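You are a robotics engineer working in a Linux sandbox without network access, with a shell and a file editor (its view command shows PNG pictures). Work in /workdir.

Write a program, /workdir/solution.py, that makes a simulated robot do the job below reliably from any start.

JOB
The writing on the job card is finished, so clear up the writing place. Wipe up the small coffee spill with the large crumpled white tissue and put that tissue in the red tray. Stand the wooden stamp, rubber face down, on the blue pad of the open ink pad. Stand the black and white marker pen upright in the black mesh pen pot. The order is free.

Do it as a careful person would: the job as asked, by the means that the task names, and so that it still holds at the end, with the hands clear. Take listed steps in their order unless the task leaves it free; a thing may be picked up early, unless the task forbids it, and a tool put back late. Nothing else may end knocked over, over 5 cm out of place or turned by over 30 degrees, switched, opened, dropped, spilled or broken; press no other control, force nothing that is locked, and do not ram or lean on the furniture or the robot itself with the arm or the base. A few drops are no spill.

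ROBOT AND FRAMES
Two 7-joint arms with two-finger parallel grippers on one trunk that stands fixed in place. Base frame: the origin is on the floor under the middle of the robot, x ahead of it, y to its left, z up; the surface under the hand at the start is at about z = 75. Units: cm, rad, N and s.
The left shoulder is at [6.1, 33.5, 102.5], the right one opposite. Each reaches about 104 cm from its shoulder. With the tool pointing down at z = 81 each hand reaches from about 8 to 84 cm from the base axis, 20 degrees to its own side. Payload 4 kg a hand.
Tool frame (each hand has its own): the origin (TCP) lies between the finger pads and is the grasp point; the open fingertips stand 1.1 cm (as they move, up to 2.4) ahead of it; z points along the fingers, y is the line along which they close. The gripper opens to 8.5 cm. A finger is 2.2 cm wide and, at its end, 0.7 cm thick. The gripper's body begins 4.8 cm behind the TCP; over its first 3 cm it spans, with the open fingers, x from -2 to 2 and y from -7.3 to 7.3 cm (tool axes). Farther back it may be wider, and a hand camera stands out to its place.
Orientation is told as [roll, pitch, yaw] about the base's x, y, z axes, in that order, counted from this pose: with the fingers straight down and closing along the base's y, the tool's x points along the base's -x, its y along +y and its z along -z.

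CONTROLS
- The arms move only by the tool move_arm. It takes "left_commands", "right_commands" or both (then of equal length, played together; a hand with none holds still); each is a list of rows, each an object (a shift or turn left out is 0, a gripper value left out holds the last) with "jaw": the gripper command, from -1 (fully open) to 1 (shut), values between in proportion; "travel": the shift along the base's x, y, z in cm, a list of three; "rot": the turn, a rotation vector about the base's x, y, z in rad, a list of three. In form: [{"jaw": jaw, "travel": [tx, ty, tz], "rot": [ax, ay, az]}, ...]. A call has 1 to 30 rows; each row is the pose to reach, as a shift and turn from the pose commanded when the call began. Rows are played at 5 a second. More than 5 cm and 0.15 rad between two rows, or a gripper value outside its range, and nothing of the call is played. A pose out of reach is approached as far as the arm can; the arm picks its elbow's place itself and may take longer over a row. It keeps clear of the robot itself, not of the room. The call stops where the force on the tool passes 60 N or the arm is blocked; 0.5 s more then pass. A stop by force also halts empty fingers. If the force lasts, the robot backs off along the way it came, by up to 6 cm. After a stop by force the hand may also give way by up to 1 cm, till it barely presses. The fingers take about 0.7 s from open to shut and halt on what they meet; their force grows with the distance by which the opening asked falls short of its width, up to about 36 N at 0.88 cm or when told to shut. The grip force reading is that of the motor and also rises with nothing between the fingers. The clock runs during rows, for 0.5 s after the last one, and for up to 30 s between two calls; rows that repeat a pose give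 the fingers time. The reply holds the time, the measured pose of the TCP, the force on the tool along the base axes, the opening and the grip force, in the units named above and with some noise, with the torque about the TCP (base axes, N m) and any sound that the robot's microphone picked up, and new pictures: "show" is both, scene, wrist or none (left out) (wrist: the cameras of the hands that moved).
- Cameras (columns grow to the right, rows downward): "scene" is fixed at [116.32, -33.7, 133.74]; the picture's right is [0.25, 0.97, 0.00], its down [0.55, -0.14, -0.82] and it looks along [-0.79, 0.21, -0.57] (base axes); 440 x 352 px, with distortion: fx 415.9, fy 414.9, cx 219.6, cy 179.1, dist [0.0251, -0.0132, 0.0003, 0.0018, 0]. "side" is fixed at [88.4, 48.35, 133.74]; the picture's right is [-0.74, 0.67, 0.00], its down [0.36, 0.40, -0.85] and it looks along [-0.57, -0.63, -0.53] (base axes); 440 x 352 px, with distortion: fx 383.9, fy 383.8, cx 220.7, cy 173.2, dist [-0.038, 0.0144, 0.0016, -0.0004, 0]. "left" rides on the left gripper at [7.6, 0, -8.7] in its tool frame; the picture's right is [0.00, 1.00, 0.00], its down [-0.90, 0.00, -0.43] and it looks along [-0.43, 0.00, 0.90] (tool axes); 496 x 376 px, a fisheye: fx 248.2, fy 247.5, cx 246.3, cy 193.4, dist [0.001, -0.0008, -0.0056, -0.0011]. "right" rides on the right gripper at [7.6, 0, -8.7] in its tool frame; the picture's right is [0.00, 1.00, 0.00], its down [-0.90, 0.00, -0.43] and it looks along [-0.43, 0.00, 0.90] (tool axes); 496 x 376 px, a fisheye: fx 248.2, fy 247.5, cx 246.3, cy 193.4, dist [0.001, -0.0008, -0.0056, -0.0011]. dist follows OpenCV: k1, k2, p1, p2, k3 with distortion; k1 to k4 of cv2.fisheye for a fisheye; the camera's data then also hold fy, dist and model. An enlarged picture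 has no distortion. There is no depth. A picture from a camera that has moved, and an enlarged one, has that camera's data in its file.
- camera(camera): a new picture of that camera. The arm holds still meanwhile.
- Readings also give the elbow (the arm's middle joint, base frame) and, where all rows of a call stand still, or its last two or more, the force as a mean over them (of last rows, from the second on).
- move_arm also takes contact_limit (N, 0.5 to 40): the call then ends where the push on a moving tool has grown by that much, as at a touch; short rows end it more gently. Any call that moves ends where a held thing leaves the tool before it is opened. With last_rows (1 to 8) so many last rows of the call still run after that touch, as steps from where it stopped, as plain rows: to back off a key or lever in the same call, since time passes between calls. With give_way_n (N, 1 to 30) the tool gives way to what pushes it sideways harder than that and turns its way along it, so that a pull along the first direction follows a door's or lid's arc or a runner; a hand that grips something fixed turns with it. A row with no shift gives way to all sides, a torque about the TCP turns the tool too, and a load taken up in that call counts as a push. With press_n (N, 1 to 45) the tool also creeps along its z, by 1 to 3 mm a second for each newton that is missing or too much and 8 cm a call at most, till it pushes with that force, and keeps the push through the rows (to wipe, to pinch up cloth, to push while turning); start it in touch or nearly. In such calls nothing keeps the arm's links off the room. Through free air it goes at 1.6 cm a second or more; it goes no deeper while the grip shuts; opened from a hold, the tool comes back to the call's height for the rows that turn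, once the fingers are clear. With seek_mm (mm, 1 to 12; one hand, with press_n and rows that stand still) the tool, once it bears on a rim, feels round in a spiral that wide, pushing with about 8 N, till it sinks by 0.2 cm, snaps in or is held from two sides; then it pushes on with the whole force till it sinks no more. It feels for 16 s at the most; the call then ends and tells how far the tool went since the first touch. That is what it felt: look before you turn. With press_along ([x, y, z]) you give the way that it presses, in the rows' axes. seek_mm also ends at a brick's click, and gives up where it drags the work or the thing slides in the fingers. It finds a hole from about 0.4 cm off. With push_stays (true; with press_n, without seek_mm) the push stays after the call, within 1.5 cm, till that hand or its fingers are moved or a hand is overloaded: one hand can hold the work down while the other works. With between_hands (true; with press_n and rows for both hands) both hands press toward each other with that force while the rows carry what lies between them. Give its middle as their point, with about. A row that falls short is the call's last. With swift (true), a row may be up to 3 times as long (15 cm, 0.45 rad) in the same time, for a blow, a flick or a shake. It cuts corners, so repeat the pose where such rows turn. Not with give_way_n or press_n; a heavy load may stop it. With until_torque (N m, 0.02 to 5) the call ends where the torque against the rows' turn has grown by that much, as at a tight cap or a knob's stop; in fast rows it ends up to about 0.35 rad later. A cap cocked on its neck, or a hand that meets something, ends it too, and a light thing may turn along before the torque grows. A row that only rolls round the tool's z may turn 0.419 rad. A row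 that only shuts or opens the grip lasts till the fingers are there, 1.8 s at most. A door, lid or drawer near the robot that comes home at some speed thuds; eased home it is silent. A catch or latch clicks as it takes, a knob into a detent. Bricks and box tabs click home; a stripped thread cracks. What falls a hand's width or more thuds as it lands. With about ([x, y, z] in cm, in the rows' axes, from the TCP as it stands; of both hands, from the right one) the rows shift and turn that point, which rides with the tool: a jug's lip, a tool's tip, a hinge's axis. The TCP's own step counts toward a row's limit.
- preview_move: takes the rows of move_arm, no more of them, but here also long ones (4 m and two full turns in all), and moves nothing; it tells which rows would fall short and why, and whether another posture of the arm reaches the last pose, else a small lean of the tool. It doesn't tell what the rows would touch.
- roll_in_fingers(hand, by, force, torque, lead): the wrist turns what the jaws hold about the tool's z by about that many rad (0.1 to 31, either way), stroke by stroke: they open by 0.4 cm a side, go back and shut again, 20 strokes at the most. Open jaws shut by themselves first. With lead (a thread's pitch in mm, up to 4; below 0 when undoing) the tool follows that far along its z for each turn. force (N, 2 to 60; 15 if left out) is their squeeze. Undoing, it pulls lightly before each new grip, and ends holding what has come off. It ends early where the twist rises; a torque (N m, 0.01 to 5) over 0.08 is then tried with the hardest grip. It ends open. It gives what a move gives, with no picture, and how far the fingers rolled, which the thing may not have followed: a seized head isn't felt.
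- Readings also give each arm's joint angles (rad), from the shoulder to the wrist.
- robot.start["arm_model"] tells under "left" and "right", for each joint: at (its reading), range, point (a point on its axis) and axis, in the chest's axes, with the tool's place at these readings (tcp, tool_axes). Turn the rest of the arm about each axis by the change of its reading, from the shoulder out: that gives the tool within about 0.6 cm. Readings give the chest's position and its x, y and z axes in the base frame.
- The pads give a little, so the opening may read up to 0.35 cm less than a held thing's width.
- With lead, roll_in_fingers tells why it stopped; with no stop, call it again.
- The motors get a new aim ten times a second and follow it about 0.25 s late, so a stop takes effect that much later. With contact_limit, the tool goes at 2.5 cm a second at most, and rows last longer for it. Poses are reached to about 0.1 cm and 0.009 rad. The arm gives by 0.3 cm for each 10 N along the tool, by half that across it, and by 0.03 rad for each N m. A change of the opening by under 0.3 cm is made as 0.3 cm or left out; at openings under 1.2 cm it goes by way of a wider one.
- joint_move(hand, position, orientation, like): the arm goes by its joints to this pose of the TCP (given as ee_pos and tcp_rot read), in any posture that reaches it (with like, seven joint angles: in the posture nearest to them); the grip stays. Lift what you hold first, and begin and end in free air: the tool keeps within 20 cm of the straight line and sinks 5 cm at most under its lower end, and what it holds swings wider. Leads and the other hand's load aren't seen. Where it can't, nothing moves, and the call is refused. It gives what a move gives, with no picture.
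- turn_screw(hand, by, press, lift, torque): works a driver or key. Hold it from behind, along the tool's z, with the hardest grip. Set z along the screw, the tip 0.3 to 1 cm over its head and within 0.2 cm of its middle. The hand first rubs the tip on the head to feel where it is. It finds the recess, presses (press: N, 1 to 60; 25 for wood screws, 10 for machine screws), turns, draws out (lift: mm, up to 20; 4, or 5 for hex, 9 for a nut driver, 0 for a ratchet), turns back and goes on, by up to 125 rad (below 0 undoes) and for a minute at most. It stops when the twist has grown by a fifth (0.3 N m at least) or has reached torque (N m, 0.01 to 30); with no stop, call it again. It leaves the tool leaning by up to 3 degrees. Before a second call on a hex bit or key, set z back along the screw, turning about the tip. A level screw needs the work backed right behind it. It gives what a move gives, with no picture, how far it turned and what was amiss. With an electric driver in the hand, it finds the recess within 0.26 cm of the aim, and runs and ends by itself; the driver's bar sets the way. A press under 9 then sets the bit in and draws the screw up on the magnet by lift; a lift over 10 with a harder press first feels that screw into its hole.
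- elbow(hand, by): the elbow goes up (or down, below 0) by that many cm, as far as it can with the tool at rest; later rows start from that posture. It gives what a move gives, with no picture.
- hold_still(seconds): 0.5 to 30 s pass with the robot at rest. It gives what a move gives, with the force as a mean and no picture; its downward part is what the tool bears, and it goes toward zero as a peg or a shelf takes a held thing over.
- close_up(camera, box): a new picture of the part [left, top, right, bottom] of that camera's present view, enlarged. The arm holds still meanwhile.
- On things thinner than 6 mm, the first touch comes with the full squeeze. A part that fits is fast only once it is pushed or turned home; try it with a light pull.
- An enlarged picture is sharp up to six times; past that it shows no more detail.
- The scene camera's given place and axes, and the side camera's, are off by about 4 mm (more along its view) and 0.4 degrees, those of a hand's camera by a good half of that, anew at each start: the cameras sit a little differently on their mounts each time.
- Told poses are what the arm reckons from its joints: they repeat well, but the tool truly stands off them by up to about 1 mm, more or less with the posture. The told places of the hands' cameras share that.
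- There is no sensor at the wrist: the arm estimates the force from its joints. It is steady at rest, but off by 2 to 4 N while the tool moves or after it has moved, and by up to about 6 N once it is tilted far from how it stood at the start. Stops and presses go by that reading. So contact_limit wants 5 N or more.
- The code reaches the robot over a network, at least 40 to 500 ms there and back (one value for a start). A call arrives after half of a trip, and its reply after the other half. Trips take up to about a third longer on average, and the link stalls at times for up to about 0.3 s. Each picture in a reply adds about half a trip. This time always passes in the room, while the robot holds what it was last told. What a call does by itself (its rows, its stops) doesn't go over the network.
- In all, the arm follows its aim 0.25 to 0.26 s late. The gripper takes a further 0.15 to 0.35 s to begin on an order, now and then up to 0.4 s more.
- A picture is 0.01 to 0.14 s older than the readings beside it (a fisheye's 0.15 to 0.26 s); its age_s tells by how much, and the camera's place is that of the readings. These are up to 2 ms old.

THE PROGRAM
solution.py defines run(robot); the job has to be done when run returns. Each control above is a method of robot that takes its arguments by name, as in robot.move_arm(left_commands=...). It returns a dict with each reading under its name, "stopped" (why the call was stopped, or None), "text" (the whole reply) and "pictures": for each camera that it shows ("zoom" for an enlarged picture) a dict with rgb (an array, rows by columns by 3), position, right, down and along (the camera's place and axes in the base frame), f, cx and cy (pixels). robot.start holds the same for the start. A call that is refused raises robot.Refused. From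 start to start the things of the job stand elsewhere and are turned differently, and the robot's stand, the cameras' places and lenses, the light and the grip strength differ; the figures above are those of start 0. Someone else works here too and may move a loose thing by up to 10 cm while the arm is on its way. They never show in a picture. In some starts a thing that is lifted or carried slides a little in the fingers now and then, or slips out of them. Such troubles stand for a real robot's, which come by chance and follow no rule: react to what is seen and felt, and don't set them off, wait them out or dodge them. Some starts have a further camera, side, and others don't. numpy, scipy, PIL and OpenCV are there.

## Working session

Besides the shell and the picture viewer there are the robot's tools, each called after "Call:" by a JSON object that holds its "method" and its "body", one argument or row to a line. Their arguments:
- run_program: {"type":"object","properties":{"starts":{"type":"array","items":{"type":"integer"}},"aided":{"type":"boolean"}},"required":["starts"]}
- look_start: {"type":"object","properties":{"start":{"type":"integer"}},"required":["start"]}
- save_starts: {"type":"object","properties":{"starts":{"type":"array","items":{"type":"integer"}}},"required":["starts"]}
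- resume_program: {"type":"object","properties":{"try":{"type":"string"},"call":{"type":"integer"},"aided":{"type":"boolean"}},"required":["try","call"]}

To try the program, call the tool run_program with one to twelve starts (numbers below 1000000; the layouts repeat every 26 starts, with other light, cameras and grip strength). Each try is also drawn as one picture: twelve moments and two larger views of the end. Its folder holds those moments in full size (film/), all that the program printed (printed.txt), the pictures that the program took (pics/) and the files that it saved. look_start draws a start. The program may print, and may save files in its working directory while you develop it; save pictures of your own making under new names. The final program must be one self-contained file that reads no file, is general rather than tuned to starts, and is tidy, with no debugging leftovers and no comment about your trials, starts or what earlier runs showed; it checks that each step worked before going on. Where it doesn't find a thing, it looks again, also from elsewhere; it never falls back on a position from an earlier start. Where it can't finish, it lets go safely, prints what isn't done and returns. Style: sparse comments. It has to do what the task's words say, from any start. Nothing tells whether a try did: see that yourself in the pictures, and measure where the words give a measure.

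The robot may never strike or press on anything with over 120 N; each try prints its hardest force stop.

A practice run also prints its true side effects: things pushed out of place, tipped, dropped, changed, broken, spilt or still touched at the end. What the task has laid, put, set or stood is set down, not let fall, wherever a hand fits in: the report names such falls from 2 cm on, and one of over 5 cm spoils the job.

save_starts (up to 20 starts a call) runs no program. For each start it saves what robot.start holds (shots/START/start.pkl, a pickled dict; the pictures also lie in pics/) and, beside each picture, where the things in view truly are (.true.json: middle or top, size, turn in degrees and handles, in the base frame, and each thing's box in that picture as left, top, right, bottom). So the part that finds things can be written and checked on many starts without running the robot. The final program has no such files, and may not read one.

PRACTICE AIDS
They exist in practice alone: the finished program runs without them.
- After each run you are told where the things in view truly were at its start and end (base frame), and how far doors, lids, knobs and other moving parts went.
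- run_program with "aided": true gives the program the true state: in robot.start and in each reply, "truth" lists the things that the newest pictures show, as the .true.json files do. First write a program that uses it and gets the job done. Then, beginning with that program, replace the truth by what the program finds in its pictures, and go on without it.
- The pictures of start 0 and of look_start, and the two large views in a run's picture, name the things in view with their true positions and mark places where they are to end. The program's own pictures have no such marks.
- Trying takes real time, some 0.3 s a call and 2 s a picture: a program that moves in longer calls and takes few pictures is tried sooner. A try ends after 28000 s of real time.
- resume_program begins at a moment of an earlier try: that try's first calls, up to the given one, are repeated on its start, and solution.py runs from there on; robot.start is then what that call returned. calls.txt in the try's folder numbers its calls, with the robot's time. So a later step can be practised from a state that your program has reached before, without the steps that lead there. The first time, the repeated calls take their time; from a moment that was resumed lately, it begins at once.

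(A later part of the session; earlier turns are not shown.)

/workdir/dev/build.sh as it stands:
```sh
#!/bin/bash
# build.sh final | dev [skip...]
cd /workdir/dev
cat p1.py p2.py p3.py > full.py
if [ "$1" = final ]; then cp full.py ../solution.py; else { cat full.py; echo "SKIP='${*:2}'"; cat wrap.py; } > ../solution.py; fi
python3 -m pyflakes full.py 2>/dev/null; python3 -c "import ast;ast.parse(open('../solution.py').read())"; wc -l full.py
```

```bash
cd /workdir/dev && cat p2.py && cat wrap.py && cat lg.sh
```

```text
def held_stamp(view, knob, attitude):
    """Refines the pose of the stamp in the fingers; returns knob, attitude and the fit."""
    tool = axes(view.pose)
    reach = 1.2 * np.abs(view.project(knob + STAMP_POINTS @ attitude.T)[:, 0] - view.camera["cx"]).max()
    outline = Outline(view, knob - 3 * attitude[:, 2], "dark", reach)

    def placed(p):
        swing = Rotation.from_rotvec(p[3] * tool[:, 1]).as_matrix()
        return knob + tool @ p[:3], swing @ attitude @ turn(p[4])

    def fit(p):
        return outline.overlap(*placed(p)) - 0.01 * (p[0] ** 2 + 10 * p[1] ** 2 + p[2] ** 2) - 0.15 * min(abs(p[3]), 0.2) - 0.2 * p[4] ** 2
    firsts = [np.array([0, 0, slide, swing, 0.0]) for slide in (0, 0.8) for swing in np.radians(np.arange(-60, 61, 10))]
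    p, score = max((climb(fit, first, (0.3, 0.15, 0.4, 0.1, 0.15)) for first in sorted(firsts, key=fit)[-2:]), key=lambda r: r[1])
    return (*placed(p), score)


def held_marker(view, grip, free):
    """The marker's angle from the tool's z toward its x and its cap's end (tool frame), from where its
    colours change. `grip` is the gripped point and `free` the length that was left ahead of it."""
    tool = axes(view.pose)
    eye = (view.camera["position"] - view.pose[:3]) @ tool
    bearings = np.radians(np.arange(-62, 18, 0.1))
    rays = eye * [1, 0, 1] + 14 * np.stack([np.sin(bearings), 0 * bearings, np.cos(bearings)], -1)
    strip = rays[:, None] + np.linspace(-0.45, 0.45, 7)[:, None] * [0, 1, 0]
    profile = np.log(np.median(view.sample(view.rgb, view.pose[:3] + strip @ tool.T)[0], 1))
    total = np.r_[np.zeros((1, 3)), np.cumsum(profile, 0)]
    edges = np.cumsum(np.maximum(0, np.abs(ndimage.gaussian_filter1d(profile, 3, 0, order=1)).max(1) - 0.015))
    angle, ahead, aside = (a.ravel() for a in np.meshgrid(np.radians(np.arange(-30, 66, 1.0)),
                                                          free + np.arange(-2.5, 2.6, 0.1), np.arange(-0.6, 0.7, 0.15)))
    along, normal = np.stack([np.sin(angle), np.cos(angle)], -1), np.stack([np.cos(angle), -np.sin(angle)], -1)
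    end = grip[[0, 2]] + ahead[:, None] * along + aside[:, None] * normal

    def index(back):
        ray = end - back * along + 0.85 * normal - eye[[0, 2]]
        return np.clip((np.arctan2(ray[:, 0], ray[:, 1]) - bearings[0]) / (bearings[1] - bearings[0]), 14, len(bearings) - 15).astype(int)

    def mean(a, b):
        a, b = np.minimum(a, b), np.maximum(a, b) + 1
        return (total[b] - total[a]) / (b - a)[:, None]

    def rise(i):
        return (mean(i + 1, i + 4) - mean(i - 4, i - 1) + mean(i + 1, i + 12) - mean(i - 12, i - 1)) / 2
    tip, first, second = index(0), index(MARKER_CAP), index(MARKER_LENGTH - MARKER_PLUG)
    score = (np.clip(-rise(first)[:, 1], -1, 1.2) + 0.7 * np.clip(rise(second)[:, 1], -1, 1.2)
             + 0.7 * np.clip(rise(tip).max(1), -1, 1.0) + 0.5 * np.clip((mean(first, second) - mean(tip, first))[:, 1], -1, 1.2)
             - np.maximum(0, edges[tip - 9] - edges[first + 9]) - 0.6 * aside ** 2 - 0.03 * (ahead - free) ** 2)
    best = score.argmax()
    return float(angle[best]), np.array([end[best, 0], 0, end[best, 1]]), float(score[best])


def stain_left(view, centre):
    """Area, worst place and seen share of what is browner than the table round `centre`."""
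    grid = Grid.around(centre, 8, 0.1)
    points = grid.points(TABLE)
    rgb, seen = view.sample(view.rgb, points)
    others = np.maximum.reduce([view.sample(view.maps[name], points)[0] for name in ("red", "blue", "pale", "soaked")])
    seen &= cv2.dilate((others > 0.5).astype(np.uint8), grid.disc(0.6)) == 0
    if not seen.any():
        return 0.0, centre, 0.0
    distance = np.hypot(grid.x - centre[0], grid.y - centre[1])
    brown = ndimage.gaussian_filter(np.log(rgb[..., 1] / rgb[..., 2]), 1.5)
    brown -= np.median(brown[seen])
    stain = seen & (distance < 5.5) & (brown > 0.05)
    worst = points.reshape(-1, 3)[ndimage.gaussian_filter(stain * brown ** 2, 8).argmax()] if stain.any() else centre
    return float(stain.sum() * grid.step ** 2), worst, float(seen[distance < 3].mean())


def tissue_in_tray(view, tray):
    """Whether the soaked tissue shows inside the tray's rim, hardly any of it beyond and none of it at a finger."""
    grid = Grid.around(tray.at, 9, 0.1)
    soaked = plan_view([view], "soaked", grid, TRAY_RIM, -1)
    fingers = (soaked < 0) & (np.hypot(grid.x - view.pose[0], grid.y - view.pose[1]) < 8)
    labels, _ = ndimage.label(soaked > 0.5)
    u, v, _ = np.moveaxis(tray.local(grid.points(TRAY_RIM)), -1, 0)
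    inside, outside = (box(u, v, *np.add(TRAY_SIZE, more)) > 0.5 for more in (-1.0, 0.6))
    areas = np.bincount(labels[inside], minlength=2)[1:] * grid.step ** 2
    tissue = np.isin(labels, 1 + np.flatnonzero(areas > 0.5))
    clinging = cv2.dilate(fingers.astype(np.uint8), grid.disc(0.4))[tissue].any()
    return areas.max() > 1.8 and (tissue & ~outside).sum() * grid.step ** 2 < 1.0 and not clinging


# ---------------------------------------------------------------- room for the hand

class Room:
    """Obstacles: whatever no camera has seen through to the bare table counts as taken."""

    def __init__(self):
        self.grid = Grid((8, 96, -88, 52), 1.0)
        self.levels = np.arange(TABLE + 0.5, TABLE + 40)
        self.cells = np.stack([self.grid.points(z) for z in self.levels], 2)
        self.solid = self.cells[..., 2] < TABLE + 28
        self.distance = None

    def carve(self, view):
        bare = cv2.erode((view.maps["table"] > 0.5).astype(np.uint8) & view.clear, np.ones((5, 5), np.uint8), borderValue=0)
        u, v = np.round(view.project(self.cells[self.solid])).T
        u, v = np.clip(u, 0, bare.shape[1] - 1).astype(int), np.clip(v, 0, bare.shape[0] - 1).astype(int)
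        self.solid[self.solid] = bare[v, u] == 0
        self.solid = np.logical_and.accumulate(self.solid, 2)
        self.distance = None

    def forget(self, point, radius):
        self.solid[np.hypot(self.grid.x - point[0], self.grid.y - point[1]) < radius] = False
        self.distance = None

    def near_edge(self):
        return self.grid.x[np.argmax((~self.solid[..., 0]).sum(1) > 25), 0]

    def _on_table(self):
        return self.solid & (self.cells[..., 0] > self.near_edge() + 3.5)

    def gaps(self, points):
        if self.distance is None:
            self.distance = ndimage.distance_transform_edt(~self._on_table())
        return ndimage.map_coordinates(self.distance, (points - self.cells[0, 0, 0]).T, order=1, mode="nearest")

    def in_plain_view(self, point, eye):
        """Whether nothing that stood on the table is at a place on it, or between it and the eye."""
        foot = np.r_[point[:2], TABLE + 0.5]
        return self.gaps(foot + np.arange(12)[:, None] * (eye - foot) / (eye - foot)[2]).min() > 0.5

    def bulky(self, point):
        """Whether a place belongs to something as broad and tall as a carton."""
        core = ndimage.distance_transform_edt(self._on_table()[..., 8]) > 6
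        return (np.hypot(self.grid.x - point[0], self.grid.y - point[1])[core] < 10).any()


def hand_spheres(width, fingers):
    """The hand as spheres (x, y, z, radius) in the tool frame."""
    spheres = [(0, 0, -7, 3.3), (0, 0, -11, 4.4), (0, 0, -16, 4.8), (0, 0, -22, 4.8), (0, 0, -30, 5.5),
               (8.2, 0, -10, 2.7), (-5, 0, -10.5, 3.0)]
    for side in (-1, 1):
        spheres += [(6, 2 * side, -16, 3.3), (0, side * (width / 4 + 3.2), -6.3, 2.2)]
        if fingers:
            spheres += [(0, side * (width / 2 + 1.3), -3, 1.8), (0, side * (width / 2 + 0.4), finger_reach(width) - 1.1, 1.2)]
    return np.array(spheres, float)


# ---------------------------------------------------------------- the arm

class Setback(Exception):
    """A step went wrong; the task it belongs to can be begun again."""


class OutOfReach(Setback):
    pass


def between(start, poses, stride, swing):
    path = []
    for pose in poses:
        change = pose - start
        count = max(1, int(np.ceil(max(np.linalg.norm(change[:3]) / stride, np.hypot(*change[3:]) / swing))))
        path += [start + change * (k + 1) / count for k in range(count)]
        start = pose
    return path


class Arm:
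    def __init__(self, robot, side):
        self.robot, self.side = robot, side
        self._note(robot.start, np.zeros(5), False)
        chest = np.array(robot.start["chest position"])
        model = robot.start["arm_model"][side]
        joints = np.array(model["point"])
        self.shoulder = chest + joints[1]
        self.span = np.linalg.norm(joints[3] - joints[1]) + np.linalg.norm(joints[5] - joints[3])
        self.hand_length = np.linalg.norm(model["tcp"] - joints[5])

    def _note(self, reply, aim, played):
        """Takes in a reply. Rows count from the last aim if the arm got there, else from the reading."""
        roll, pitch, yaw = reply[self.side + "_tcp_rot"]
        self.reply = reply
        self.pose = np.r_[reply[self.side + "_ee_pos"], aim[3] + wrap(yaw - aim[3]), pitch]
        error = self.pose - aim
        there = played and np.linalg.norm(error[:3]) < 0.4 and np.abs([roll, *error[3:]]).max() < 0.015
        self.aim, self.tool = (aim, axes(aim)) if there else (self.pose, turn(yaw, pitch, roll) @ DOWN)

    @property
    def width(self):
        return self.reply[self.side + "_gripper_width"]

    @property
    def force(self):
        return np.array(self.reply[self.side + "_contact_force"])

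    def strain(self, pose):
        """A cost that grows as the elbow or the wrist's roll nears the end of its range."""
        x, y, z = pose[:3] - self.hand_length * axes(pose)[:, 2] - self.shoulder
        stretch = np.sqrt(x * x + y * y + z * z) / self.span
        roll = pose[3] + 2.5 - 0.8 * np.arctan2(y, x)
        excess = np.array([(stretch - 0.92) / 0.015, (stretch - 0.965) / 0.004, (0.45 - stretch) / 0.025, (abs(roll) - 2.3) / 0.15])
        return float((np.maximum(excess, 0) ** 2).sum())

    def _rows(self, path, width=None):
        rows, last = [], np.zeros(3)
        for pose, opening in zip(path, np.broadcast_to(width, len(path))):
            vector = Rotation.from_matrix(axes(pose) @ self.tool.T).as_rotvec()
            other = vector * (1 - 2 * np.pi / max(np.linalg.norm(vector), 1e-6))
            last = min(vector, other, key=lambda v: np.linalg.norm(v - last))
            rows.append({"travel": (pose - self.aim)[:3].tolist(), "rot": last.tolist()})
            if opening is not None:
                rows[-1]["jaw"] = float(np.clip(1 - opening / 4.25, -1, 1))
        return rows

    def _lead_in(self, pose):
        """Rows that take out a turn that a stopped move has left, where that is too much for one row."""
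        vector = Rotation.from_matrix(axes(pose) @ self.tool.T).as_rotvec()
        count = int(np.linalg.norm(vector) / 0.148)
        return [{"rot": (vector * (k + 1) / (count + 1)).tolist()} for k in range(count)]

    def can_reach(self, poses):
        try:
            reply = self.robot.preview_move(**{self.side + "_commands": self._rows(between(self.pose, poses, 30, 0.7))})
        except self.robot.Refused:
            return False
        return "fall short" not in reply["text"]

    def play(self, path, width=None, **options):
        """Plays poses as rows; returns why the arm stopped early, if it did."""
        while path:
            lead = self._lead_in(path[0])
            rows, path = path[:30 - len(lead)], path[30 - len(lead):]
            extra = {key: value for key, value in options.items() if not path or key != "show"}
            try:
                reply = self.robot.move_arm(**{self.side + "_commands": lead + self._rows(rows, width)}, **extra)
            except self.robot.Refused as refusal:
                raise Setback(f"a move was refused: {refusal}") from None
            self._note(reply, rows[-1], not reply["stopped"])
            if reply["stopped"]:
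                return reply["stopped"]
        return None

    def must_play(self, path, width=None, **options):
        stopped = self.play(path, width, **options)
        if stopped:
            raise Setback(stopped)

    def move(self, *poses, stride=4.0, width=None, look=False, **options):
        """A move through free air; with look, returns the hand camera's view at its end."""
        path = between(self.pose, poses, stride, 0.033 * max(stride, 3))
        self.must_play(path + path[-1:] * 2 * look, width, **options, **({"show": "wrist"} if look else {}))
        error = self.pose - poses[-1]
        if np.linalg.norm(error[:3]) > 1.5 or np.abs(error[3:]).max() > 0.12:
            raise OutOfReach("the arm fell short of its aim")
        return self._view(self.reply) if look else None

    def take_posture(self, pose, joints):
        """Goes to a pose in the posture nearest to these joint angles, if it can."""
        try:
            reply = self.robot.joint_move(hand=self.side, position=pose[:3].tolist(), orientation=[0.0, pose[4], pose[3]], like=joints)
        except self.robot.Refused:
            return False
        self._note(reply, pose, False)
        return True

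    def feel(self, goal, stride=0.5, limit=6):
        """Moves toward the goal till something is touched; returns the distance left."""
        for _ in range(3):
            resting = self.force
            stopped = self.play(between(self.pose, [goal], stride, 0.1), contact_limit=limit)
            left = float(np.linalg.norm(self.pose[:3] - goal[:3]))
            if stopped and "force" not in stopped:
                raise Setback(stopped)
            if not stopped or left < 0.3:
                break
            stopped = self.play(between(self.pose, [self.pose + (goal - self.pose) * min(1, 0.5 / left)], 0.17, 0.1), contact_limit=limit)
            if stopped or np.linalg.norm(self.force - resting) > limit:
                break
        return float(np.linalg.norm(self.pose[:3] - goal[:3]))

    def grip(self, width):
        self.play([self.aim] * 5, width)
        if self.reply[self.side + "_gripper_force"] < 5 and abs(self.width - width) > 0.5:
            self.play([self.aim] * 3, width)
        return self.width

    def _view(self, reply):
        return View(reply["pictures"][self.side], self.pose, self.width)


# ================= dev wrapper
import pickle, time, traceback
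LOG = []
DUE = {}; LATE = [False]
NAMES = {'pad': ('ink pad', 'top'), 'tray': ('red reject tray', 'centre'), 'pot': ('pen pot', 'centre'), 'marker': ('marker pen', 'centre'),
         'tissue': ('large crumpled tissue', 'centre'), 'stamp': ('rubber stamp', 'centre')}
STATE = {'truth': [], 'clock': 0, 'seen': {}}
def truth_of(name):
    if name not in NAMES: return None
    n, k = NAMES[name]
    for t in STATE['truth']:
        if t['name'] == n and k in t: return t
def say(*a):
    with open('log.txt', 'a') as f: _print(f"[{STATE['clock']:.0f}|{STATE.get('n',0)}]", *a, file=f)
_print = print
def print(*a):
    say('PRINT', *a); _print(*[str(x)[:70] for x in a])
def fmt(v, d=1): return '(' + ','.join(f'{x:.{d}f}' for x in v) + ')'
class Proxy:
    def __init__(s, robot):
        s._r = robot; s.start = robot.start; s.Refused = robot.Refused
        STATE['truth'] = robot.start.get('truth', [])
    def __getattr__(s, name):
        f = getattr(s._r, name)
        def call(**kw):
            STATE['n'] = STATE.get('n', 0) + 1
            if STATE['clock'] > 520 or (STATE.get('t0') and STATE['clock'] - STATE['t0'] > 260): raise RuntimeError('dev time limit')
            if STATE.get('job') and STATE['job'].soaked: STATE.setdefault('t0', STATE['clock'])
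            job = STATE.get('job'); hn = job and job.hold and job.hold.name
            if name == 'move_arm' and hn and 'drop:' + hn[:2] in SKIP and DUE[hn] > 0 and not (hn == 'tissue' and LATE[0] and not job.wiped):
                rows = kw['right_commands']; k = DUE[hn]; DUE[hn] -= len(rows)
                if DUE[hn] <= 0:
                    r = f(right_commands=rows[:k]); w = r['right_gripper_width']
                    f(right_commands=[{'jaw': 1 - (w + 2) / 4.25}] * 3); r = f(right_commands=[{'jaw': 1}] * 4, show='wrist')
                    say('INJECT drop', hn, r['right_ee_pos'], r['right_gripper_width'], [(t['centre'], t.get('tilt'), t.get('yaw')) for t in r.get('truth', []) if t['name'] == NAMES[hn][0] and 'centre' in t])
                    r['stopped'] = 'the held thing left the tool'
                    return r
            r = f(**kw)
            STATE['clock'] = r.get('clock', STATE['clock'])
            if r.get('truth'):
                STATE['truth'] = r['truth']
                for nm in NAMES:
                    t = truth_of(nm)
                    if t:
                        c = np.array(t[NAMES[nm][1]]); o = STATE['seen'].get(nm)
                        held = STATE.get('job') and STATE['job'].hold and STATE['job'].hold.name == nm
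                        if o is not None and not held and apart(c, o) > 1: say('  TRUTH moved', nm, fmt(o), '->', fmt(c), 'tilt', t.get('tilt'), 'tcp', r.get('right_ee_pos'))
                        STATE['seen'][nm] = None if held else c
            if name == 'move_arm' and r['stopped'] and 'as was asked' not in r['stopped']: say('  stop:', r['stopped'][:80], r['right_ee_pos'], r['right_contact_force'], r['right_gripper_width'])
            if name in ('move_arm', 'joint_move'):
                with open('moves.txt', 'a') as g: _print(STATE['n'], r['clock'], len(kw.get('right_commands', [])), r['right_ee_pos'], r['right_tcp_rot'], r['right_joint angles'], r['right_elbow'], r['right_contact_force'], r['right_gripper_width'], r['right_gripper_force'], '|', ' / '.join(l for l in r['text'].split('\n') if not l.startswith(('left_', 'right_', 'chest', 'clock', 'truth')))[:300], file=g)
            if name == 'preview_move' and 'fall short' in r['text']: say('  preview:', r['text'].split('(', 1)[1][:60])
            return r
        return call
def patch():
    oview = Arm._view
    def _view(s, reply):
        j = STATE.get('job')
        LOG.append(dict(position=reply['pictures'][s.side]['position'], pose=s.pose, width=s.width, truth=STATE['truth'], n=STATE.get('n'),
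                        hold=None if not (j and j.hold) else dict(j.hold.__dict__)))
        return oview(s, reply)
    Arm._view = _view
    ofind = Job.find
    def find(s, name, views, near=None):
        r = ofind(s, name, views, near); t = truth_of(name)
        e = ''
        if r and t:
            e = 'err ' + fmt(r.at[:2] - np.array(t[NAMES[name][1]])[:2]) + (f" {wrap(np.degrees(r.yaw) - t['yaw'], 180):.0f}d" if 'yaw' in t and name != 'pot' else '')
        say('find', name, r and f'{fmt(r.at)} y{np.degrees(r.yaw):.0f} s{r.score:.2f} {r.lying} {fmt(r.size) if r.size[0] else ""}', e)
        return r
    Job.find = find
    ofirst = Job.first_in_reach
    def first(s, options):
        o = ofirst(s, options); c = min((x for x in options if x[1] is o), key=lambda x: x[0])
        say('plan', f'{c[0]:.1f}', *[fmt(p[:3], 0) + fmt(np.degrees(p[3:]), 0) for p in ([c[2][1], c[2][-1]] if len(c[2]) > 3 else c[2][-1:])]); return o
    Job.first_in_reach = first
    omeasure = Job.measure_hold
    def measure(s, view):
        omeasure(s, view); h = s.hold; R = axes(view.pose); t = truth_of(h.name)
        say('held', h.name, 'w', s.arm.width, 'foot', fmt(view.pose[:3] + R @ h.foot), f'tilt {np.degrees(np.arccos(min(1, (R @ h.attitude)[2, 2]))):.0f}',
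            t and f"T {t['centre']} tilt {t.get('tilt')} foot {t.get('foot_top_z')}")
    Job.measure_hold = measure
    for nm in ('stamp_is_on_pad', 'marker_is_in_pot', 'tissue_is_in_tray', 'marker_first'):
        def make(f, nm):
            def g(s):
                r = f(s); t = truth_of(nm.split('_')[0]); say('CHECK', nm, r, t and {k: t[k] for k in ('centre', 'tilt', 'yaw') if k in t}); return r
            return g
        setattr(Job, nm, make(getattr(Job, nm), nm))
    oroom = Job.roomier
    def roomier(s, name, thing, holds_of):
        r = oroom(s, name, thing, holds_of)
        if r: say('ROOMIER', name, fmt(r.at), round(np.degrees(r.yaw)))
        return r
    Job.roomier = roomier
    ogrip = Arm.grip
    def grip(s, w):
        r = ogrip(s, w); say('grip', w, '->', r, 'at', fmt(s.pose[:3], 2)); return r
    Arm.grip = grip
    global held_marker
    ohm = held_marker
    def held_marker(view, grip, free):
        r = ohm(view, grip, free); say('held_marker', f'{np.degrees(r[0]):.0f} free {free:.1f} -> {np.linalg.norm(r[1] - grip):.1f} s{r[2]:.2f}'); return r
    global stain_left
    ostain = stain_left
    def stain_left(view, centre):
        r = ostain(view, centre); say('stain', f'{r[0]:.2f}', fmt(r[1]), f'{r[2]:.2f}'); return r
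    global tissue_in_tray
    otray = tissue_in_tray
    def tissue_in_tray(view, tray):
        r = otray(view, tray); t = truth_of('tissue'); say('in tray?', r, t and (t['centre'], 'local', fmt(tray.local(t['centre'])), 'top', t['top_z'])); return r
    oinit = Job.__init__
    def init(s, robot):
        oinit(s, robot); STATE['job'] = s
    Job.__init__ = init
_run = run
def run(robot):
    patch()
    rng = np.random.default_rng(int(abs(robot.start['right_ee_pos'][0] * 100 + robot.start['left_ee_pos'][1] * 7777)))
    DUE.update(stamp=int(rng.integers(3, 18)), marker=int(rng.integers(14, 27)), tissue=int(rng.integers(4, 14))); LATE[0] = rng.random() < 0.5
    if 'shift' in SKIP:
        oprep = Job.prepare
        def prep(s):
            oprep(s)
            for nm in ('pad', 'pot', 'tray', 'stamp', 'marker', 'tissue'):
                if s.things[nm]: s.things[nm].at = s.things[nm].at + rng.uniform(6, 10) * heading(rng.uniform(0, 6.28)); s.things[nm].yaw += rng.uniform(-0.5, 0.5)
        Job.prepare = prep
    if 'tissue' in SKIP.split():
        Job.wipe_and_bin = lambda s: None
        Job.tissue_is_in_tray = lambda s: True
    if 'rigid' in SKIP:
        Job.place_stamp = Job.place_marker = lambda s: None
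        Job.stamp_is_on_pad = Job.marker_is_in_pot = lambda s: True
    try:
        _run(Proxy(robot))
    except Exception:
        say(traceback.format_exc()); _print('CRASH')
    pickle.dump(dict(log=LOG, solid=np.packbits(STATE['job'].room.solid), shape=STATE['job'].room.solid.shape), open('log.pkl', 'wb'))
#!/bin/bash
for d in /workdir/runs/$1*; do echo "== $(basename $d) previews failed: $(grep -c preview: $d/log.txt)"; grep -v preview: $d/log.txt | grep -vE "${2:-find .*err \(-?0\.[0-5],-?0\.[0-5]\)|\|[0-9]\] find [a-z]* \(|marker_first False|plan [0-9]\.|grip [0-9]}" | cut -c1-130 | head -${3:-40}; done
```

```bash
cd /workdir/dev && cat p1.py
```

```text
"""Clears the writing place: stamp onto the ink pad, marker into the pen pot,
spill wiped up with the tissue, tissue into the red tray.

The right arm does the work and finds everything with its hand camera.
Units are cm and rad. A hand pose is [x, y, z, yaw, pitch].
"""
from contextlib import suppress
from dataclasses import dataclass, replace
from functools import partial

import cv2
import numpy as np
from scipy import ndimage
from scipy.spatial.transform import Rotation

TABLE = 75.0
UP = np.array([0.0, 0.0, 1.0])
DOWN = np.diag([-1.0, 1.0, -1.0])
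WORK_AREA = (16.0, 84.0, -68.0, 36.0)

PAD_SIZE, PAD_TOP = (9.6, 5.8), TABLE + 1.4
TRAY_SIZE, TRAY_FLOOR, TRAY_RIM = (11.0, 8.5), TABLE + 0.4, TABLE + 2.8
POT_RADIUS, POT_FLOOR, POT_RIM = 4.0, TABLE + 0.4, TABLE + 9.8
CARD_SIZE = (12.7, 9.0)
STAMP_BLOCK, STAMP_KNOB, STAMP_HEIGHT = (6.0, 3.2), 6.4, 7.8
MARKER_LENGTH, MARKER_RADIUS, MARKER_CAP, MARKER_PLUG = 13.5, 0.9, 4.9, 0.85


# ---------------------------------------------------------------- geometry

def ramp(value, zero, one):
    return np.clip((value - zero) / (one - zero), 0, 1)


def wrap(angle, period=2 * np.pi):
    return (angle + period / 2) % period - period / 2


def heading(angle):
    return np.array([np.cos(angle), np.sin(angle), 0.0])


def turn(yaw, pitch=0.0, roll=0.0):
    return Rotation.from_euler("xyz", [roll, pitch, yaw]).as_matrix()


def axes(pose):
    """Tool axes. The camera is on the side opposite to heading(yaw); a pitch above 0 points the fingers to that side."""
    return turn(pose[3], pose[4]) @ DOWN


def pose_at(point, yaw, pitch=0.0, offset=(0.0, 0.0, 0.0)):
    """The hand pose that puts `offset` (tool frame) at `point`."""
    return np.r_[np.asarray(point) - turn(yaw, pitch) @ DOWN @ np.asarray(offset), yaw, pitch]


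def shifted(pose, shift):
    return pose + np.r_[shift, 0.0, 0.0]


def apart(a, b):
    return float(np.hypot(a[0] - b[0], a[1] - b[1]))


def box_corners(xs, ys, zs):
    return np.array([[x, y, z] for x in xs for y in ys for z in zs], float)


def finger_reach(width):
    """How far the fingertips stand ahead of the TCP."""
    return np.sqrt(5.7 ** 2 - (width / 2 - 0.6) ** 2) - 3.3


def climb(score, start, steps, halvings=4):
    """Pattern search for a maximum."""
    best, steps = np.array(start, float), np.array(steps, float)
    top = score(best)
    for _ in range(halvings):
        for _ in range(12):
            before = top
            for step in np.r_[np.diag(steps), -np.diag(steps)]:
                value = score(best + step)
                if value > top:
                    best, top = best + step, value
            if top == before:
                break
        steps /= 2
    return best, top


@dataclass
class Thing:
    at: np.ndarray
    yaw: float = 0.0
    score: float = 0.0
    size: tuple = (0.0, 0.0)
    lying: str = ""

    def local(self, points):
        return (np.asarray(points) - self.at) @ turn(self.yaw)


class Grid:
    def __init__(self, area, step):
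        self.step = step
        self.x, self.y = np.meshgrid(np.arange(area[0], area[1] + step / 2, step),
                                     np.arange(area[2], area[3] + step / 2, step), indexing="ij")

    @classmethod
    def around(cls, point, radius, step):
        if point is None:
            return cls(WORK_AREA, step)
        return cls((point[0] - radius, point[0] + radius, point[1] - radius, point[1] + radius), step)

    def points(self, z):
        return np.stack([self.x, self.y, np.full_like(self.x, z)], -1)

    def disc(self, radius):
        size = 2 * int(round(radius / self.step)) + 1
        return cv2.getStructuringElement(cv2.MORPH_ELLIPSE, (size, size))

    def patch(self, radius, yaw=0.0):
        """Coordinates of a kernel's cells along and across the direction yaw."""
        line = np.arange(-int(radius / self.step), int(radius / self.step) + 1) * self.step
        x, y = np.meshgrid(line, line, indexing="ij")
        return x * np.cos(yaw) + y * np.sin(yaw), y * np.cos(yaw) - x * np.sin(yaw)


# ---------------------------------------------------------------- pictures

class View:
    """A picture with colours taken relative to the green table's."""

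    def __init__(self, picture, pose=None, width=None):
        self.camera, self.pose = picture, pose
        self.frame = np.array([picture["right"], picture["down"], picture["along"]], float).T
        rgb = cv2.GaussianBlur(picture["rgb"].astype(np.float32), (0, 0), 0.7) + 2
        r, g, b = rgb.transpose(2, 0, 1)
        green = (g > 1.35 * r) & (g > 0.85 * b) & (g > 25)
        table = np.median(rgb[green], 0) if green.sum() > 200 else np.array([50.0, 110.0, 106.0])
        cast = float(table[2] / table[1] / 0.96)
        r, g, b = r * cast / table[1], g / table[1], b / cast / table[1]
        self.rgb = np.dstack([r, g, b]).astype(np.float32)
        red, blue = r / g, b / g
        neutral = ramp(red, 0.68, 0.88) * ramp(red, 1.45, 1.25) * ramp(blue, 1.3, 1.15)
        self.maps = {
            "table": ramp(red, 0.9, 0.8) * ramp(blue, 1.2, 1.1) * ramp(blue, 0.75, 0.85) * ramp(g, 0.35, 0.5),
            "blue": ramp(blue, 1.2, 1.4) * ramp(red, 1.1, 0.95),
            "red": ramp(red, 1.4, 1.8) * ramp(blue, 0.68, 0.78),
            "wood": ramp(r / b, 1.25, 1.5) * ramp(red, 0.95, 1.05) * ramp(red, 1.7, 1.55) * ramp(blue, 0.9, 0.82) * ramp(g, 0.25, 0.4),
            "pale": ramp(g, 1.05, 1.45) * ramp(red, 0.84, 0.93) * ramp(r / b, 1.55, 1.35) * ramp(blue, 1.2, 1.1),
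            "soaked": ramp(g, 0.55, 0.75) * ramp(red, 0.9, 0.98) * ramp(red, 1.8, 1.55) * ramp(blue, 1.15, 1.05),
            "dark": ramp(g, 1.45, 1.1) * np.maximum(neutral * ramp(r / b, 1.6, 1.35), ramp(g, 0.6, 0.4) * ramp(red, 1.6, 1.3)),
            "warmth": red,
            "stain": ramp(g, 0.95, 0.6) * ramp(red, 0.6, 0.8) * ramp(red, 1.7, 1.5),
        }
        self.maps["tray"] = np.maximum(self.maps["red"], ndimage.binary_fill_holes(self.maps["red"] > 0.5))
        self.clear = self._clear_of_hand(width)

    def _clear_of_hand(self, width):
        rows, columns = self.rgb.shape[:2]
        clear = np.ones((rows, columns), np.uint8)
        if self.pose is None:
            return clear
        v, u = np.mgrid[:rows, :columns]
        clear[np.hypot(u - self.camera["cx"], v - self.camera["cy"]) > 0.98 * self.camera["f"]] = 0
        tool, tip = axes(self.pose).T, finger_reach(width)
        for side in (-1, 1):
            finger = np.r_[box_corners((-1.35, 1.35), side * (width / 2 + np.array([-0.25, 1.0])), (tip + 0.2, tip - 4.5)),
                           box_corners((-1.5, 1.5), (side * (width / 2 + 1.9),), (tip - 2.5,))]
            links = box_corners((-2, 2.1), side * (width / 2 + np.array([0.0, 2.0, 4.5])), (tip - 4.6, -7.5))
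            for part in (finger, links):
                cv2.fillConvexPoly(clear, cv2.convexHull(self.project(self.pose[:3] + part @ tool).astype(np.int32)), 0)
        clear[int(self.project(self.pose[:3] + np.array([0.0, 0.0, -3.8 if width > 3.5 else -2.5]) @ tool)[1]):] = 0
        return clear

    def project(self, points):
        c = self.camera
        x, y, z = np.moveaxis((np.asarray(points, float) - c["position"]) @ self.frame, -1, 0)
        k = c.get("dist", (0, 0, 0, 0, 0))
        if c.get("model") == "fisheye":
            r = np.hypot(x, y) + 1e-9
            t = np.minimum(np.arctan2(r, z), 1.4)
            s = t * t
            scale = t * (1 + s * (k[0] + s * (k[1] + s * (k[2] + s * k[3])))) / r
            x, y = x * scale, y * scale
        else:
            z = np.maximum(z, 1e-3)
            x, y = x / z, y / z
            s = np.minimum(x * x + y * y, 1.0)
            scale = 1 + s * (k[0] + s * (k[1] + s * k[4]))
            x, y = (x * scale + 2 * k[2] * x * y + k[3] * (s + 2 * x * x),
                    y * scale + 2 * k[3] * x * y + k[2] * (s + 2 * y * y))
        return np.stack([c["cx"] + c["f"] * x, c["cy"] + c.get("fy", c["f"]) * y], -1)

    def sample(self, image, points):
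        """Values of an image at a 2-D array of points, and where these are in plain view."""
        pixels = np.clip(self.project(points), -10, 5000).astype(np.float32)
        values = cv2.remap(image, pixels, None, cv2.INTER_LINEAR, borderMode=cv2.BORDER_REPLICATE)
        return values, cv2.remap(self.clear, pixels, None, cv2.INTER_NEAREST) > 0

    def hide(self, spheres):
        """Leaves out what lies behind spheres that ride with the tool."""
        for sphere in spheres:
            centre = self.pose[:3] + axes(self.pose) @ sphere[:3]
            radius = self.camera["f"] * sphere[3] / np.linalg.norm(centre - self.camera["position"])
            cv2.circle(self.clear, tuple(int(c) for c in self.project(centre)), int(radius), 0, -1)


def plan_view(views, colour, grid, z, unseen, least=False):
    """A colour map projected onto the level z: the mean over the views, or the least."""
    stack = np.ma.stack([np.ma.masked_array(values, ~seen) for values, seen in
                         (view.sample(view.maps[colour], grid.points(z)) for view in views)])
    return (stack.min(0) if least else stack.mean(0)).filled(unseen).astype(np.float32)


def box(u, v, length, width, middle=0.0):
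    return ramp(length / 2 - abs(u - middle), -0.15, 0.15) * ramp(width / 2 - abs(v), -0.15, 0.15)


def ring(u, v, inner, outer):
    r = np.hypot(u, v)
    return ramp(r - inner, -0.15, 0.15) * ramp(outer - r, -0.15, 0.15)


def unit(kernel):
    return kernel / kernel.sum()


def outlined(u, v, length, width, middle=0.0, border=1.2):
    inside = box(u, v, length, width, middle)
    return unit(inside) - unit(box(u, v, length + 2 * border, width + 2 * border, middle) - inside)


def match(views, near, layers, kernels, period, least, z=TABLE):
    """Finds the place and turn at which kernels(u, v) fit the layers (a colour and the levels it shows at) best."""
    reach = 9.0

    def best(grid, yaws, margin):
        maps = [np.min([plan_view(views, colour, grid, level, 0.45 * (colour != "table")) for level in levels], 0)
                for colour, *levels in layers]
        found = None
        for yaw in yaws:
            fit = sum(cv2.filter2D(image, -1, kernel.astype(np.float32), borderType=cv2.BORDER_REPLICATE)
                      for image, kernel in zip(maps, kernels(*grid.patch(reach, yaw))))
            if margin:
                fit[:margin] = fit[-margin:] = fit[:, :margin] = fit[:, -margin:] = -1
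            cell = np.unravel_index(fit.argmax(), fit.shape)
            if found is None or fit[cell] > found.score:
                found = Thing(np.array([grid.x[cell], grid.y[cell], z]), yaw, float(fit[cell]))
        return found

    rough = best(Grid.around(near, 21, 0.4 if period else 0.2), np.arange(0, period, np.radians(10)) if period else [0.0], 0)
    fine = best(Grid.around(rough.at, reach + 1.2, 0.15), rough.yaw + np.radians(np.arange(-7.5, 8, 1.5) if period else [0]), int(reach / 0.15))
    return fine if fine.score > least else None


# ---------------------------------------------------------------- finding the things

def find_pad(views, near=None):
    length, width = np.add(PAD_SIZE, 0.75)  # the pad's dark frame looks blue as well
    return match(views, near, [("blue", PAD_TOP)], lambda u, v: [outlined(u, v, length, width)], np.pi, 0.55, PAD_TOP)


def find_tray(views, near=None):
    return match(views, near, [("tray", TRAY_RIM, TABLE)], lambda u, v: [outlined(u, v, *TRAY_SIZE)], np.pi, 0.6, TRAY_FLOOR)


def find_card(views, near=None):
    return match(views, near, [("pale", TABLE)], lambda u, v: [outlined(u, v, *CARD_SIZE)], np.pi, 0.45)


def find_pot(views, near=None):
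    def kernels(u, v):
        rim = unit(ring(u, v, 3.5, 4.0)) - 0.65 * unit(ring(u, v, 4.25, 4.9)) - 0.35 * unit(ring(u, v, 2.7, 3.25))
        return [0.7 * rim, 0.3 * (unit(ring(u, v, -1, 3.6)) - unit(ring(u, v, 4.2, 5.2)))]
    return match(views, near, [("dark", POT_RIM - 0.2), ("dark", POT_FLOOR)], kernels, 0, 0.25, POT_FLOOR)


def find_marker(views, near=None):
    """The marker lying down; its yaw points to the cap."""
    barrel = MARKER_LENGTH - MARKER_CAP - MARKER_PLUG

    def kernels(u, v):
        cap = outlined(u, v, MARKER_CAP, 2 * MARKER_RADIUS, (MARKER_LENGTH - MARKER_CAP) / 2, 0.8)
        plug = outlined(u, v, MARKER_PLUG, 1.6, (MARKER_PLUG - MARKER_LENGTH) / 2, 0.6)
        white, edged, beside = (box(u, v, barrel, width, (MARKER_PLUG - MARKER_CAP) / 2) for width in (1.5, 2.2, 3.8))
        return [0.5 * cap + 0.2 * plug, 0.3 * unit(white), 0.2 * (unit(beside - edged) - unit(white))]
    level, least = TABLE + MARKER_RADIUS, 0.58 if near is None else 0.5
    return match(views, near, [("dark", level + 0.2), ("pale", level + 0.4), ("table", level)], kernels, 2 * np.pi, least, level)


def find_spill(views, near=None):
    def kernels(u, v):
        return [0.6 * unit(ring(u, v, -1, 0.9)) - 0.6 * unit(ring(u, v, 2.4, 3.4)), 0.4 * unit(ring(u, v, 2.4, 3.4))]
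    spill = match(views, near, [("stain", TABLE), ("table", TABLE)], kernels, 0, 0.72)
    if spill:
        grid = Grid.around(spill.at, 2.6, 0.1)
        stain = plan_view(views, "stain", grid, TABLE, 0) > 0.4
        if stain.any():
            spill.at = grid.points(TABLE)[stain].mean(0)
    return spill


def blob_shape(points):
    """Middle, direction, length and width of a cloud of points on a level."""
    middle = points.mean(0)
    along = np.linalg.eigh(np.cov((points - middle)[:, :2].T))[1][:, 1]
    thing = Thing(middle, float(np.arctan2(along[1], along[0])))
    low, high = np.percentile(thing.local(points), [1, 99], axis=0)
    thing.at = middle + turn(thing.yaw) @ ((low + high) / 2)
    thing.size = tuple((high - low)[:2])
    return thing


def tissue_blobs(views, near, card, soaked):
    """Pale, narrow blobs, the likeliest first. Broad pale things (card, mug, cloth, tub) and the marker are taken away."""
    scale = 0.55 if soaked else 1.0  # once wet, it may shrink to a wad
    grid, level = Grid.around(near, 22, 0.2), TABLE + 1.4 * scale
    pale = plan_view(views, "soaked" if soaked else "pale", grid, level, -1, least=True)
    unseen = pale < 0
    mask = cv2.morphologyEx((pale > 0.4).astype(np.uint8), cv2.MORPH_CLOSE, grid.disc(0.2))
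    solid = ndimage.binary_fill_holes(cv2.morphologyEx(mask, cv2.MORPH_CLOSE, grid.disc(0.4))).astype(np.uint8)
    broad = np.zeros_like(mask)
    for yaw in np.radians(np.arange(0, 90, 7.5)):
        broad |= cv2.morphologyEx(solid, cv2.MORPH_OPEN, (box(*grid.patch(5, yaw), 5.8, 5.8) > 0.5).astype(np.uint8))
    mask[cv2.dilate(broad, grid.disc(0.4)) > 0] = 0
    if card:
        eye = views[-1].camera["position"]
        behind = eye + (grid.points(level) - eye) * (eye[2] - TABLE) / (eye[2] - level)
        u, v, _ = np.moveaxis(card.local(behind), -1, 0)
        mask[box(u, v, CARD_SIZE[0] + 1, CARD_SIZE[1] + 1) > 0.5] = 0
    labels, count = ndimage.label(cv2.morphologyEx(mask, cv2.MORPH_OPEN, grid.disc(0.4)))
    ground = np.maximum(plan_view(views, "table", grid, level, 0.5), plan_view(views, "red", grid, level, 0))
    warmth = plan_view(views, "warmth", grid, level, 1.0)
    found = []
    for label in range(1, count + 1):
        blob = labels == label
        blob &= warmth > min(np.percentile(warmth[blob], 75) - 0.07, 0.96)  # glare on the table is greener
        area = blob.sum() * grid.step ** 2
        if not 5 * scale ** 2 < area < 60:
            continue
        thing = blob_shape(grid.points(level)[blob])
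        border = (cv2.dilate(blob.astype(np.uint8), grid.disc(1.4)) > cv2.dilate(blob.astype(np.uint8), grid.disc(0.6)))
        thing.score = float(ground[border].mean() * ramp(area / scale ** 2, 3, 14) * ramp(thing.size[0], 17, 14)
                            * ramp(thing.size[1] / scale, 1.2, 2.0) * ramp(thing.size[1], 9, 3.5) * (1 - unseen[border].mean()))
        if near is not None:
            thing.score *= float(ramp(apart(thing.at, near), 45, 0))
        found.append(thing)
    return sorted((thing for thing in found if thing.score > 0.4), key=lambda thing: -thing.score)


def lathe(*rings):
    angles = np.linspace(0, 2 * np.pi, 14, endpoint=False)
    return np.array([[r * np.cos(a), r * np.sin(a), z] for z, r in rings for a in angles])


STAMP_PARTS = [box_corners((-2.85, 2.85), (-1.45, 1.45), (0.6, 2.3)), lathe((2.3, 0.9), (4.9, 0.85)),
               lathe((4.9, 0.85), (STAMP_KNOB, 1.52), (7.6, 1.35), (STAMP_HEIGHT, 0.4))]
STAMP_POINTS = np.concatenate(STAMP_PARTS) - STAMP_KNOB * UP
STAMP_SPLITS = np.cumsum([len(part) for part in STAMP_PARTS])[:-1]
# The stamp's resting attitudes, with the knob's height; when it lies, its foot is toward +x.
STAMP_RESTS = {"": (np.eye(3), STAMP_KNOB),
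               "side": (turn(0, -np.pi / 2) @ turn(np.pi / 2), 1.6),
               "end": (turn(0, -np.pi / 2 - 0.33), 1.6)}


class Outline:
    """Tells how well the stamp, in some pose, covers the wood-coloured patch near a point of a view.
    Pixels of the colour `unsure` count for nothing, nor do those farther than `reach` from the middle column."""

    def __init__(self, view, point, unsure, reach=np.inf):
        self.view = view
        around = view.project(point + box_corners((-8, 8), (-8, 8), (-2, 2)))
        self.corner = np.clip(around.min(0), 0, np.array(view.clear.shape[::-1]) - 8).astype(int)
        far = np.maximum(around.max(0).astype(int), self.corner + 8)
        window = np.s_[self.corner[1]:far[1], self.corner[0]:far[0]]
        wood = view.maps["wood"][window] > 0.5
        reds, _ = ndimage.label(view.maps["red"][window] > 0.5)
        touching = np.unique(reds[ndimage.binary_dilation(wood, iterations=2)])
        for red in touching[touching > 0]:
            if np.median(view.rgb[window][reds == red, 0]) < 1.2:  # the rubber face is darker than the tray
                wood |= reds == red
        wood = ndimage.binary_fill_holes(ndimage.binary_closing(wood, np.ones((3, 3))))
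        labels, _ = ndimage.label(wood)
        areas = np.bincount(labels.ravel(), minlength=2)[1:]
        wood = np.isin(labels, 1 + np.flatnonzero(areas > 0.03 * areas.max()))
        sure = wood | ~ndimage.binary_closing(view.maps[unsure][window] > 0.5, np.ones((5, 5)))
        columns = self.corner[0] + np.arange(wood.shape[1])
        self.counts = (view.clear[window] > 0) & sure & (np.abs(columns - view.camera["cx"]) < reach)
        blur = 0.2 * view.camera["f"] / np.linalg.norm(point - view.camera["position"])
        self.wood = cv2.GaussianBlur(wood.astype(np.float32), (0, 0), blur) * self.counts
        self.area = self.wood.sum()

    def overlap(self, knob, attitude):
        pixels = (self.view.project(knob + STAMP_POINTS @ attitude.T) - self.corner) * 8
        drawn = np.zeros(self.wood.shape, np.uint8)
        for part in np.split(pixels.astype(np.int32), STAMP_SPLITS):
            cv2.fillConvexPoly(drawn, cv2.convexHull(part), 1, shift=3)
        drawn = (drawn > 0) & self.counts
        shared = self.wood[drawn].sum()
        return shared / max(1, np.count_nonzero(drawn) + self.area - shared)


def stamp_fits(view, middle, floor):
    """The poses in which the stamp would best give the patch round `middle`, for each way that it can rest."""
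    outline = Outline(view, middle, "pale")  # the block bears a white label
    seen = view.sample(view.maps["wood"], (middle + box_corners((-3, 0, 3), (-3, 0, 3), (0,)))[None])[1].mean()
    for lying, (attitude, height) in STAMP_RESTS.items():
        def fit(p):
            return outline.overlap(np.array([p[0], p[1], floor + height]), turn(p[2]) @ attitude)

        def guess(yaw):
            return np.r_[(middle - (3.4 if lying else 0) * heading(yaw))[:2], yaw]
        yaw = max(np.arange(0, 2 * np.pi if lying else np.pi, np.pi / 6), key=lambda yaw: fit(guess(yaw)))
        for first in (yaw, yaw + np.pi) if lying else (yaw,):
            p, score = climb(fit, guess(first), (0.8, 0.8, 0.25))
            yield Thing(np.array([p[0], p[1], floor + height]), p[2], score * (0.96 if lying else 1) * (0.7 + 0.3 * seen), lying=lying)


def find_stamp(views, near, ground):
    """The stamp, standing or lying; its place is that of the knob. ground(point) is the level there, if the stamp can be there."""
    grid = Grid.around(near, 21, 0.25)
    found = []
    for view in views:
        wood = (plan_view([view], "wood", grid, TABLE + 3, 0) > 0.5).astype(np.uint8)
        labels, count = ndimage.label(cv2.morphologyEx(wood, cv2.MORPH_CLOSE, grid.disc(0.5)))
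        for label in range(1, count + 1):
            if 7 < (labels == label).sum() * grid.step ** 2 < 50:
                middle = grid.points(TABLE + 3)[labels == label].mean(0)
                floor = ground(middle)
                found += stamp_fits(view, middle, floor) if floor else []
    best = max(found, key=lambda thing: thing.score, default=None)
    return best if best and best.score > 0.5 else None
```

```bash
cd /workdir/dev && ./build.sh dev tissue drop:ma
```

```text
1301 full.py
```

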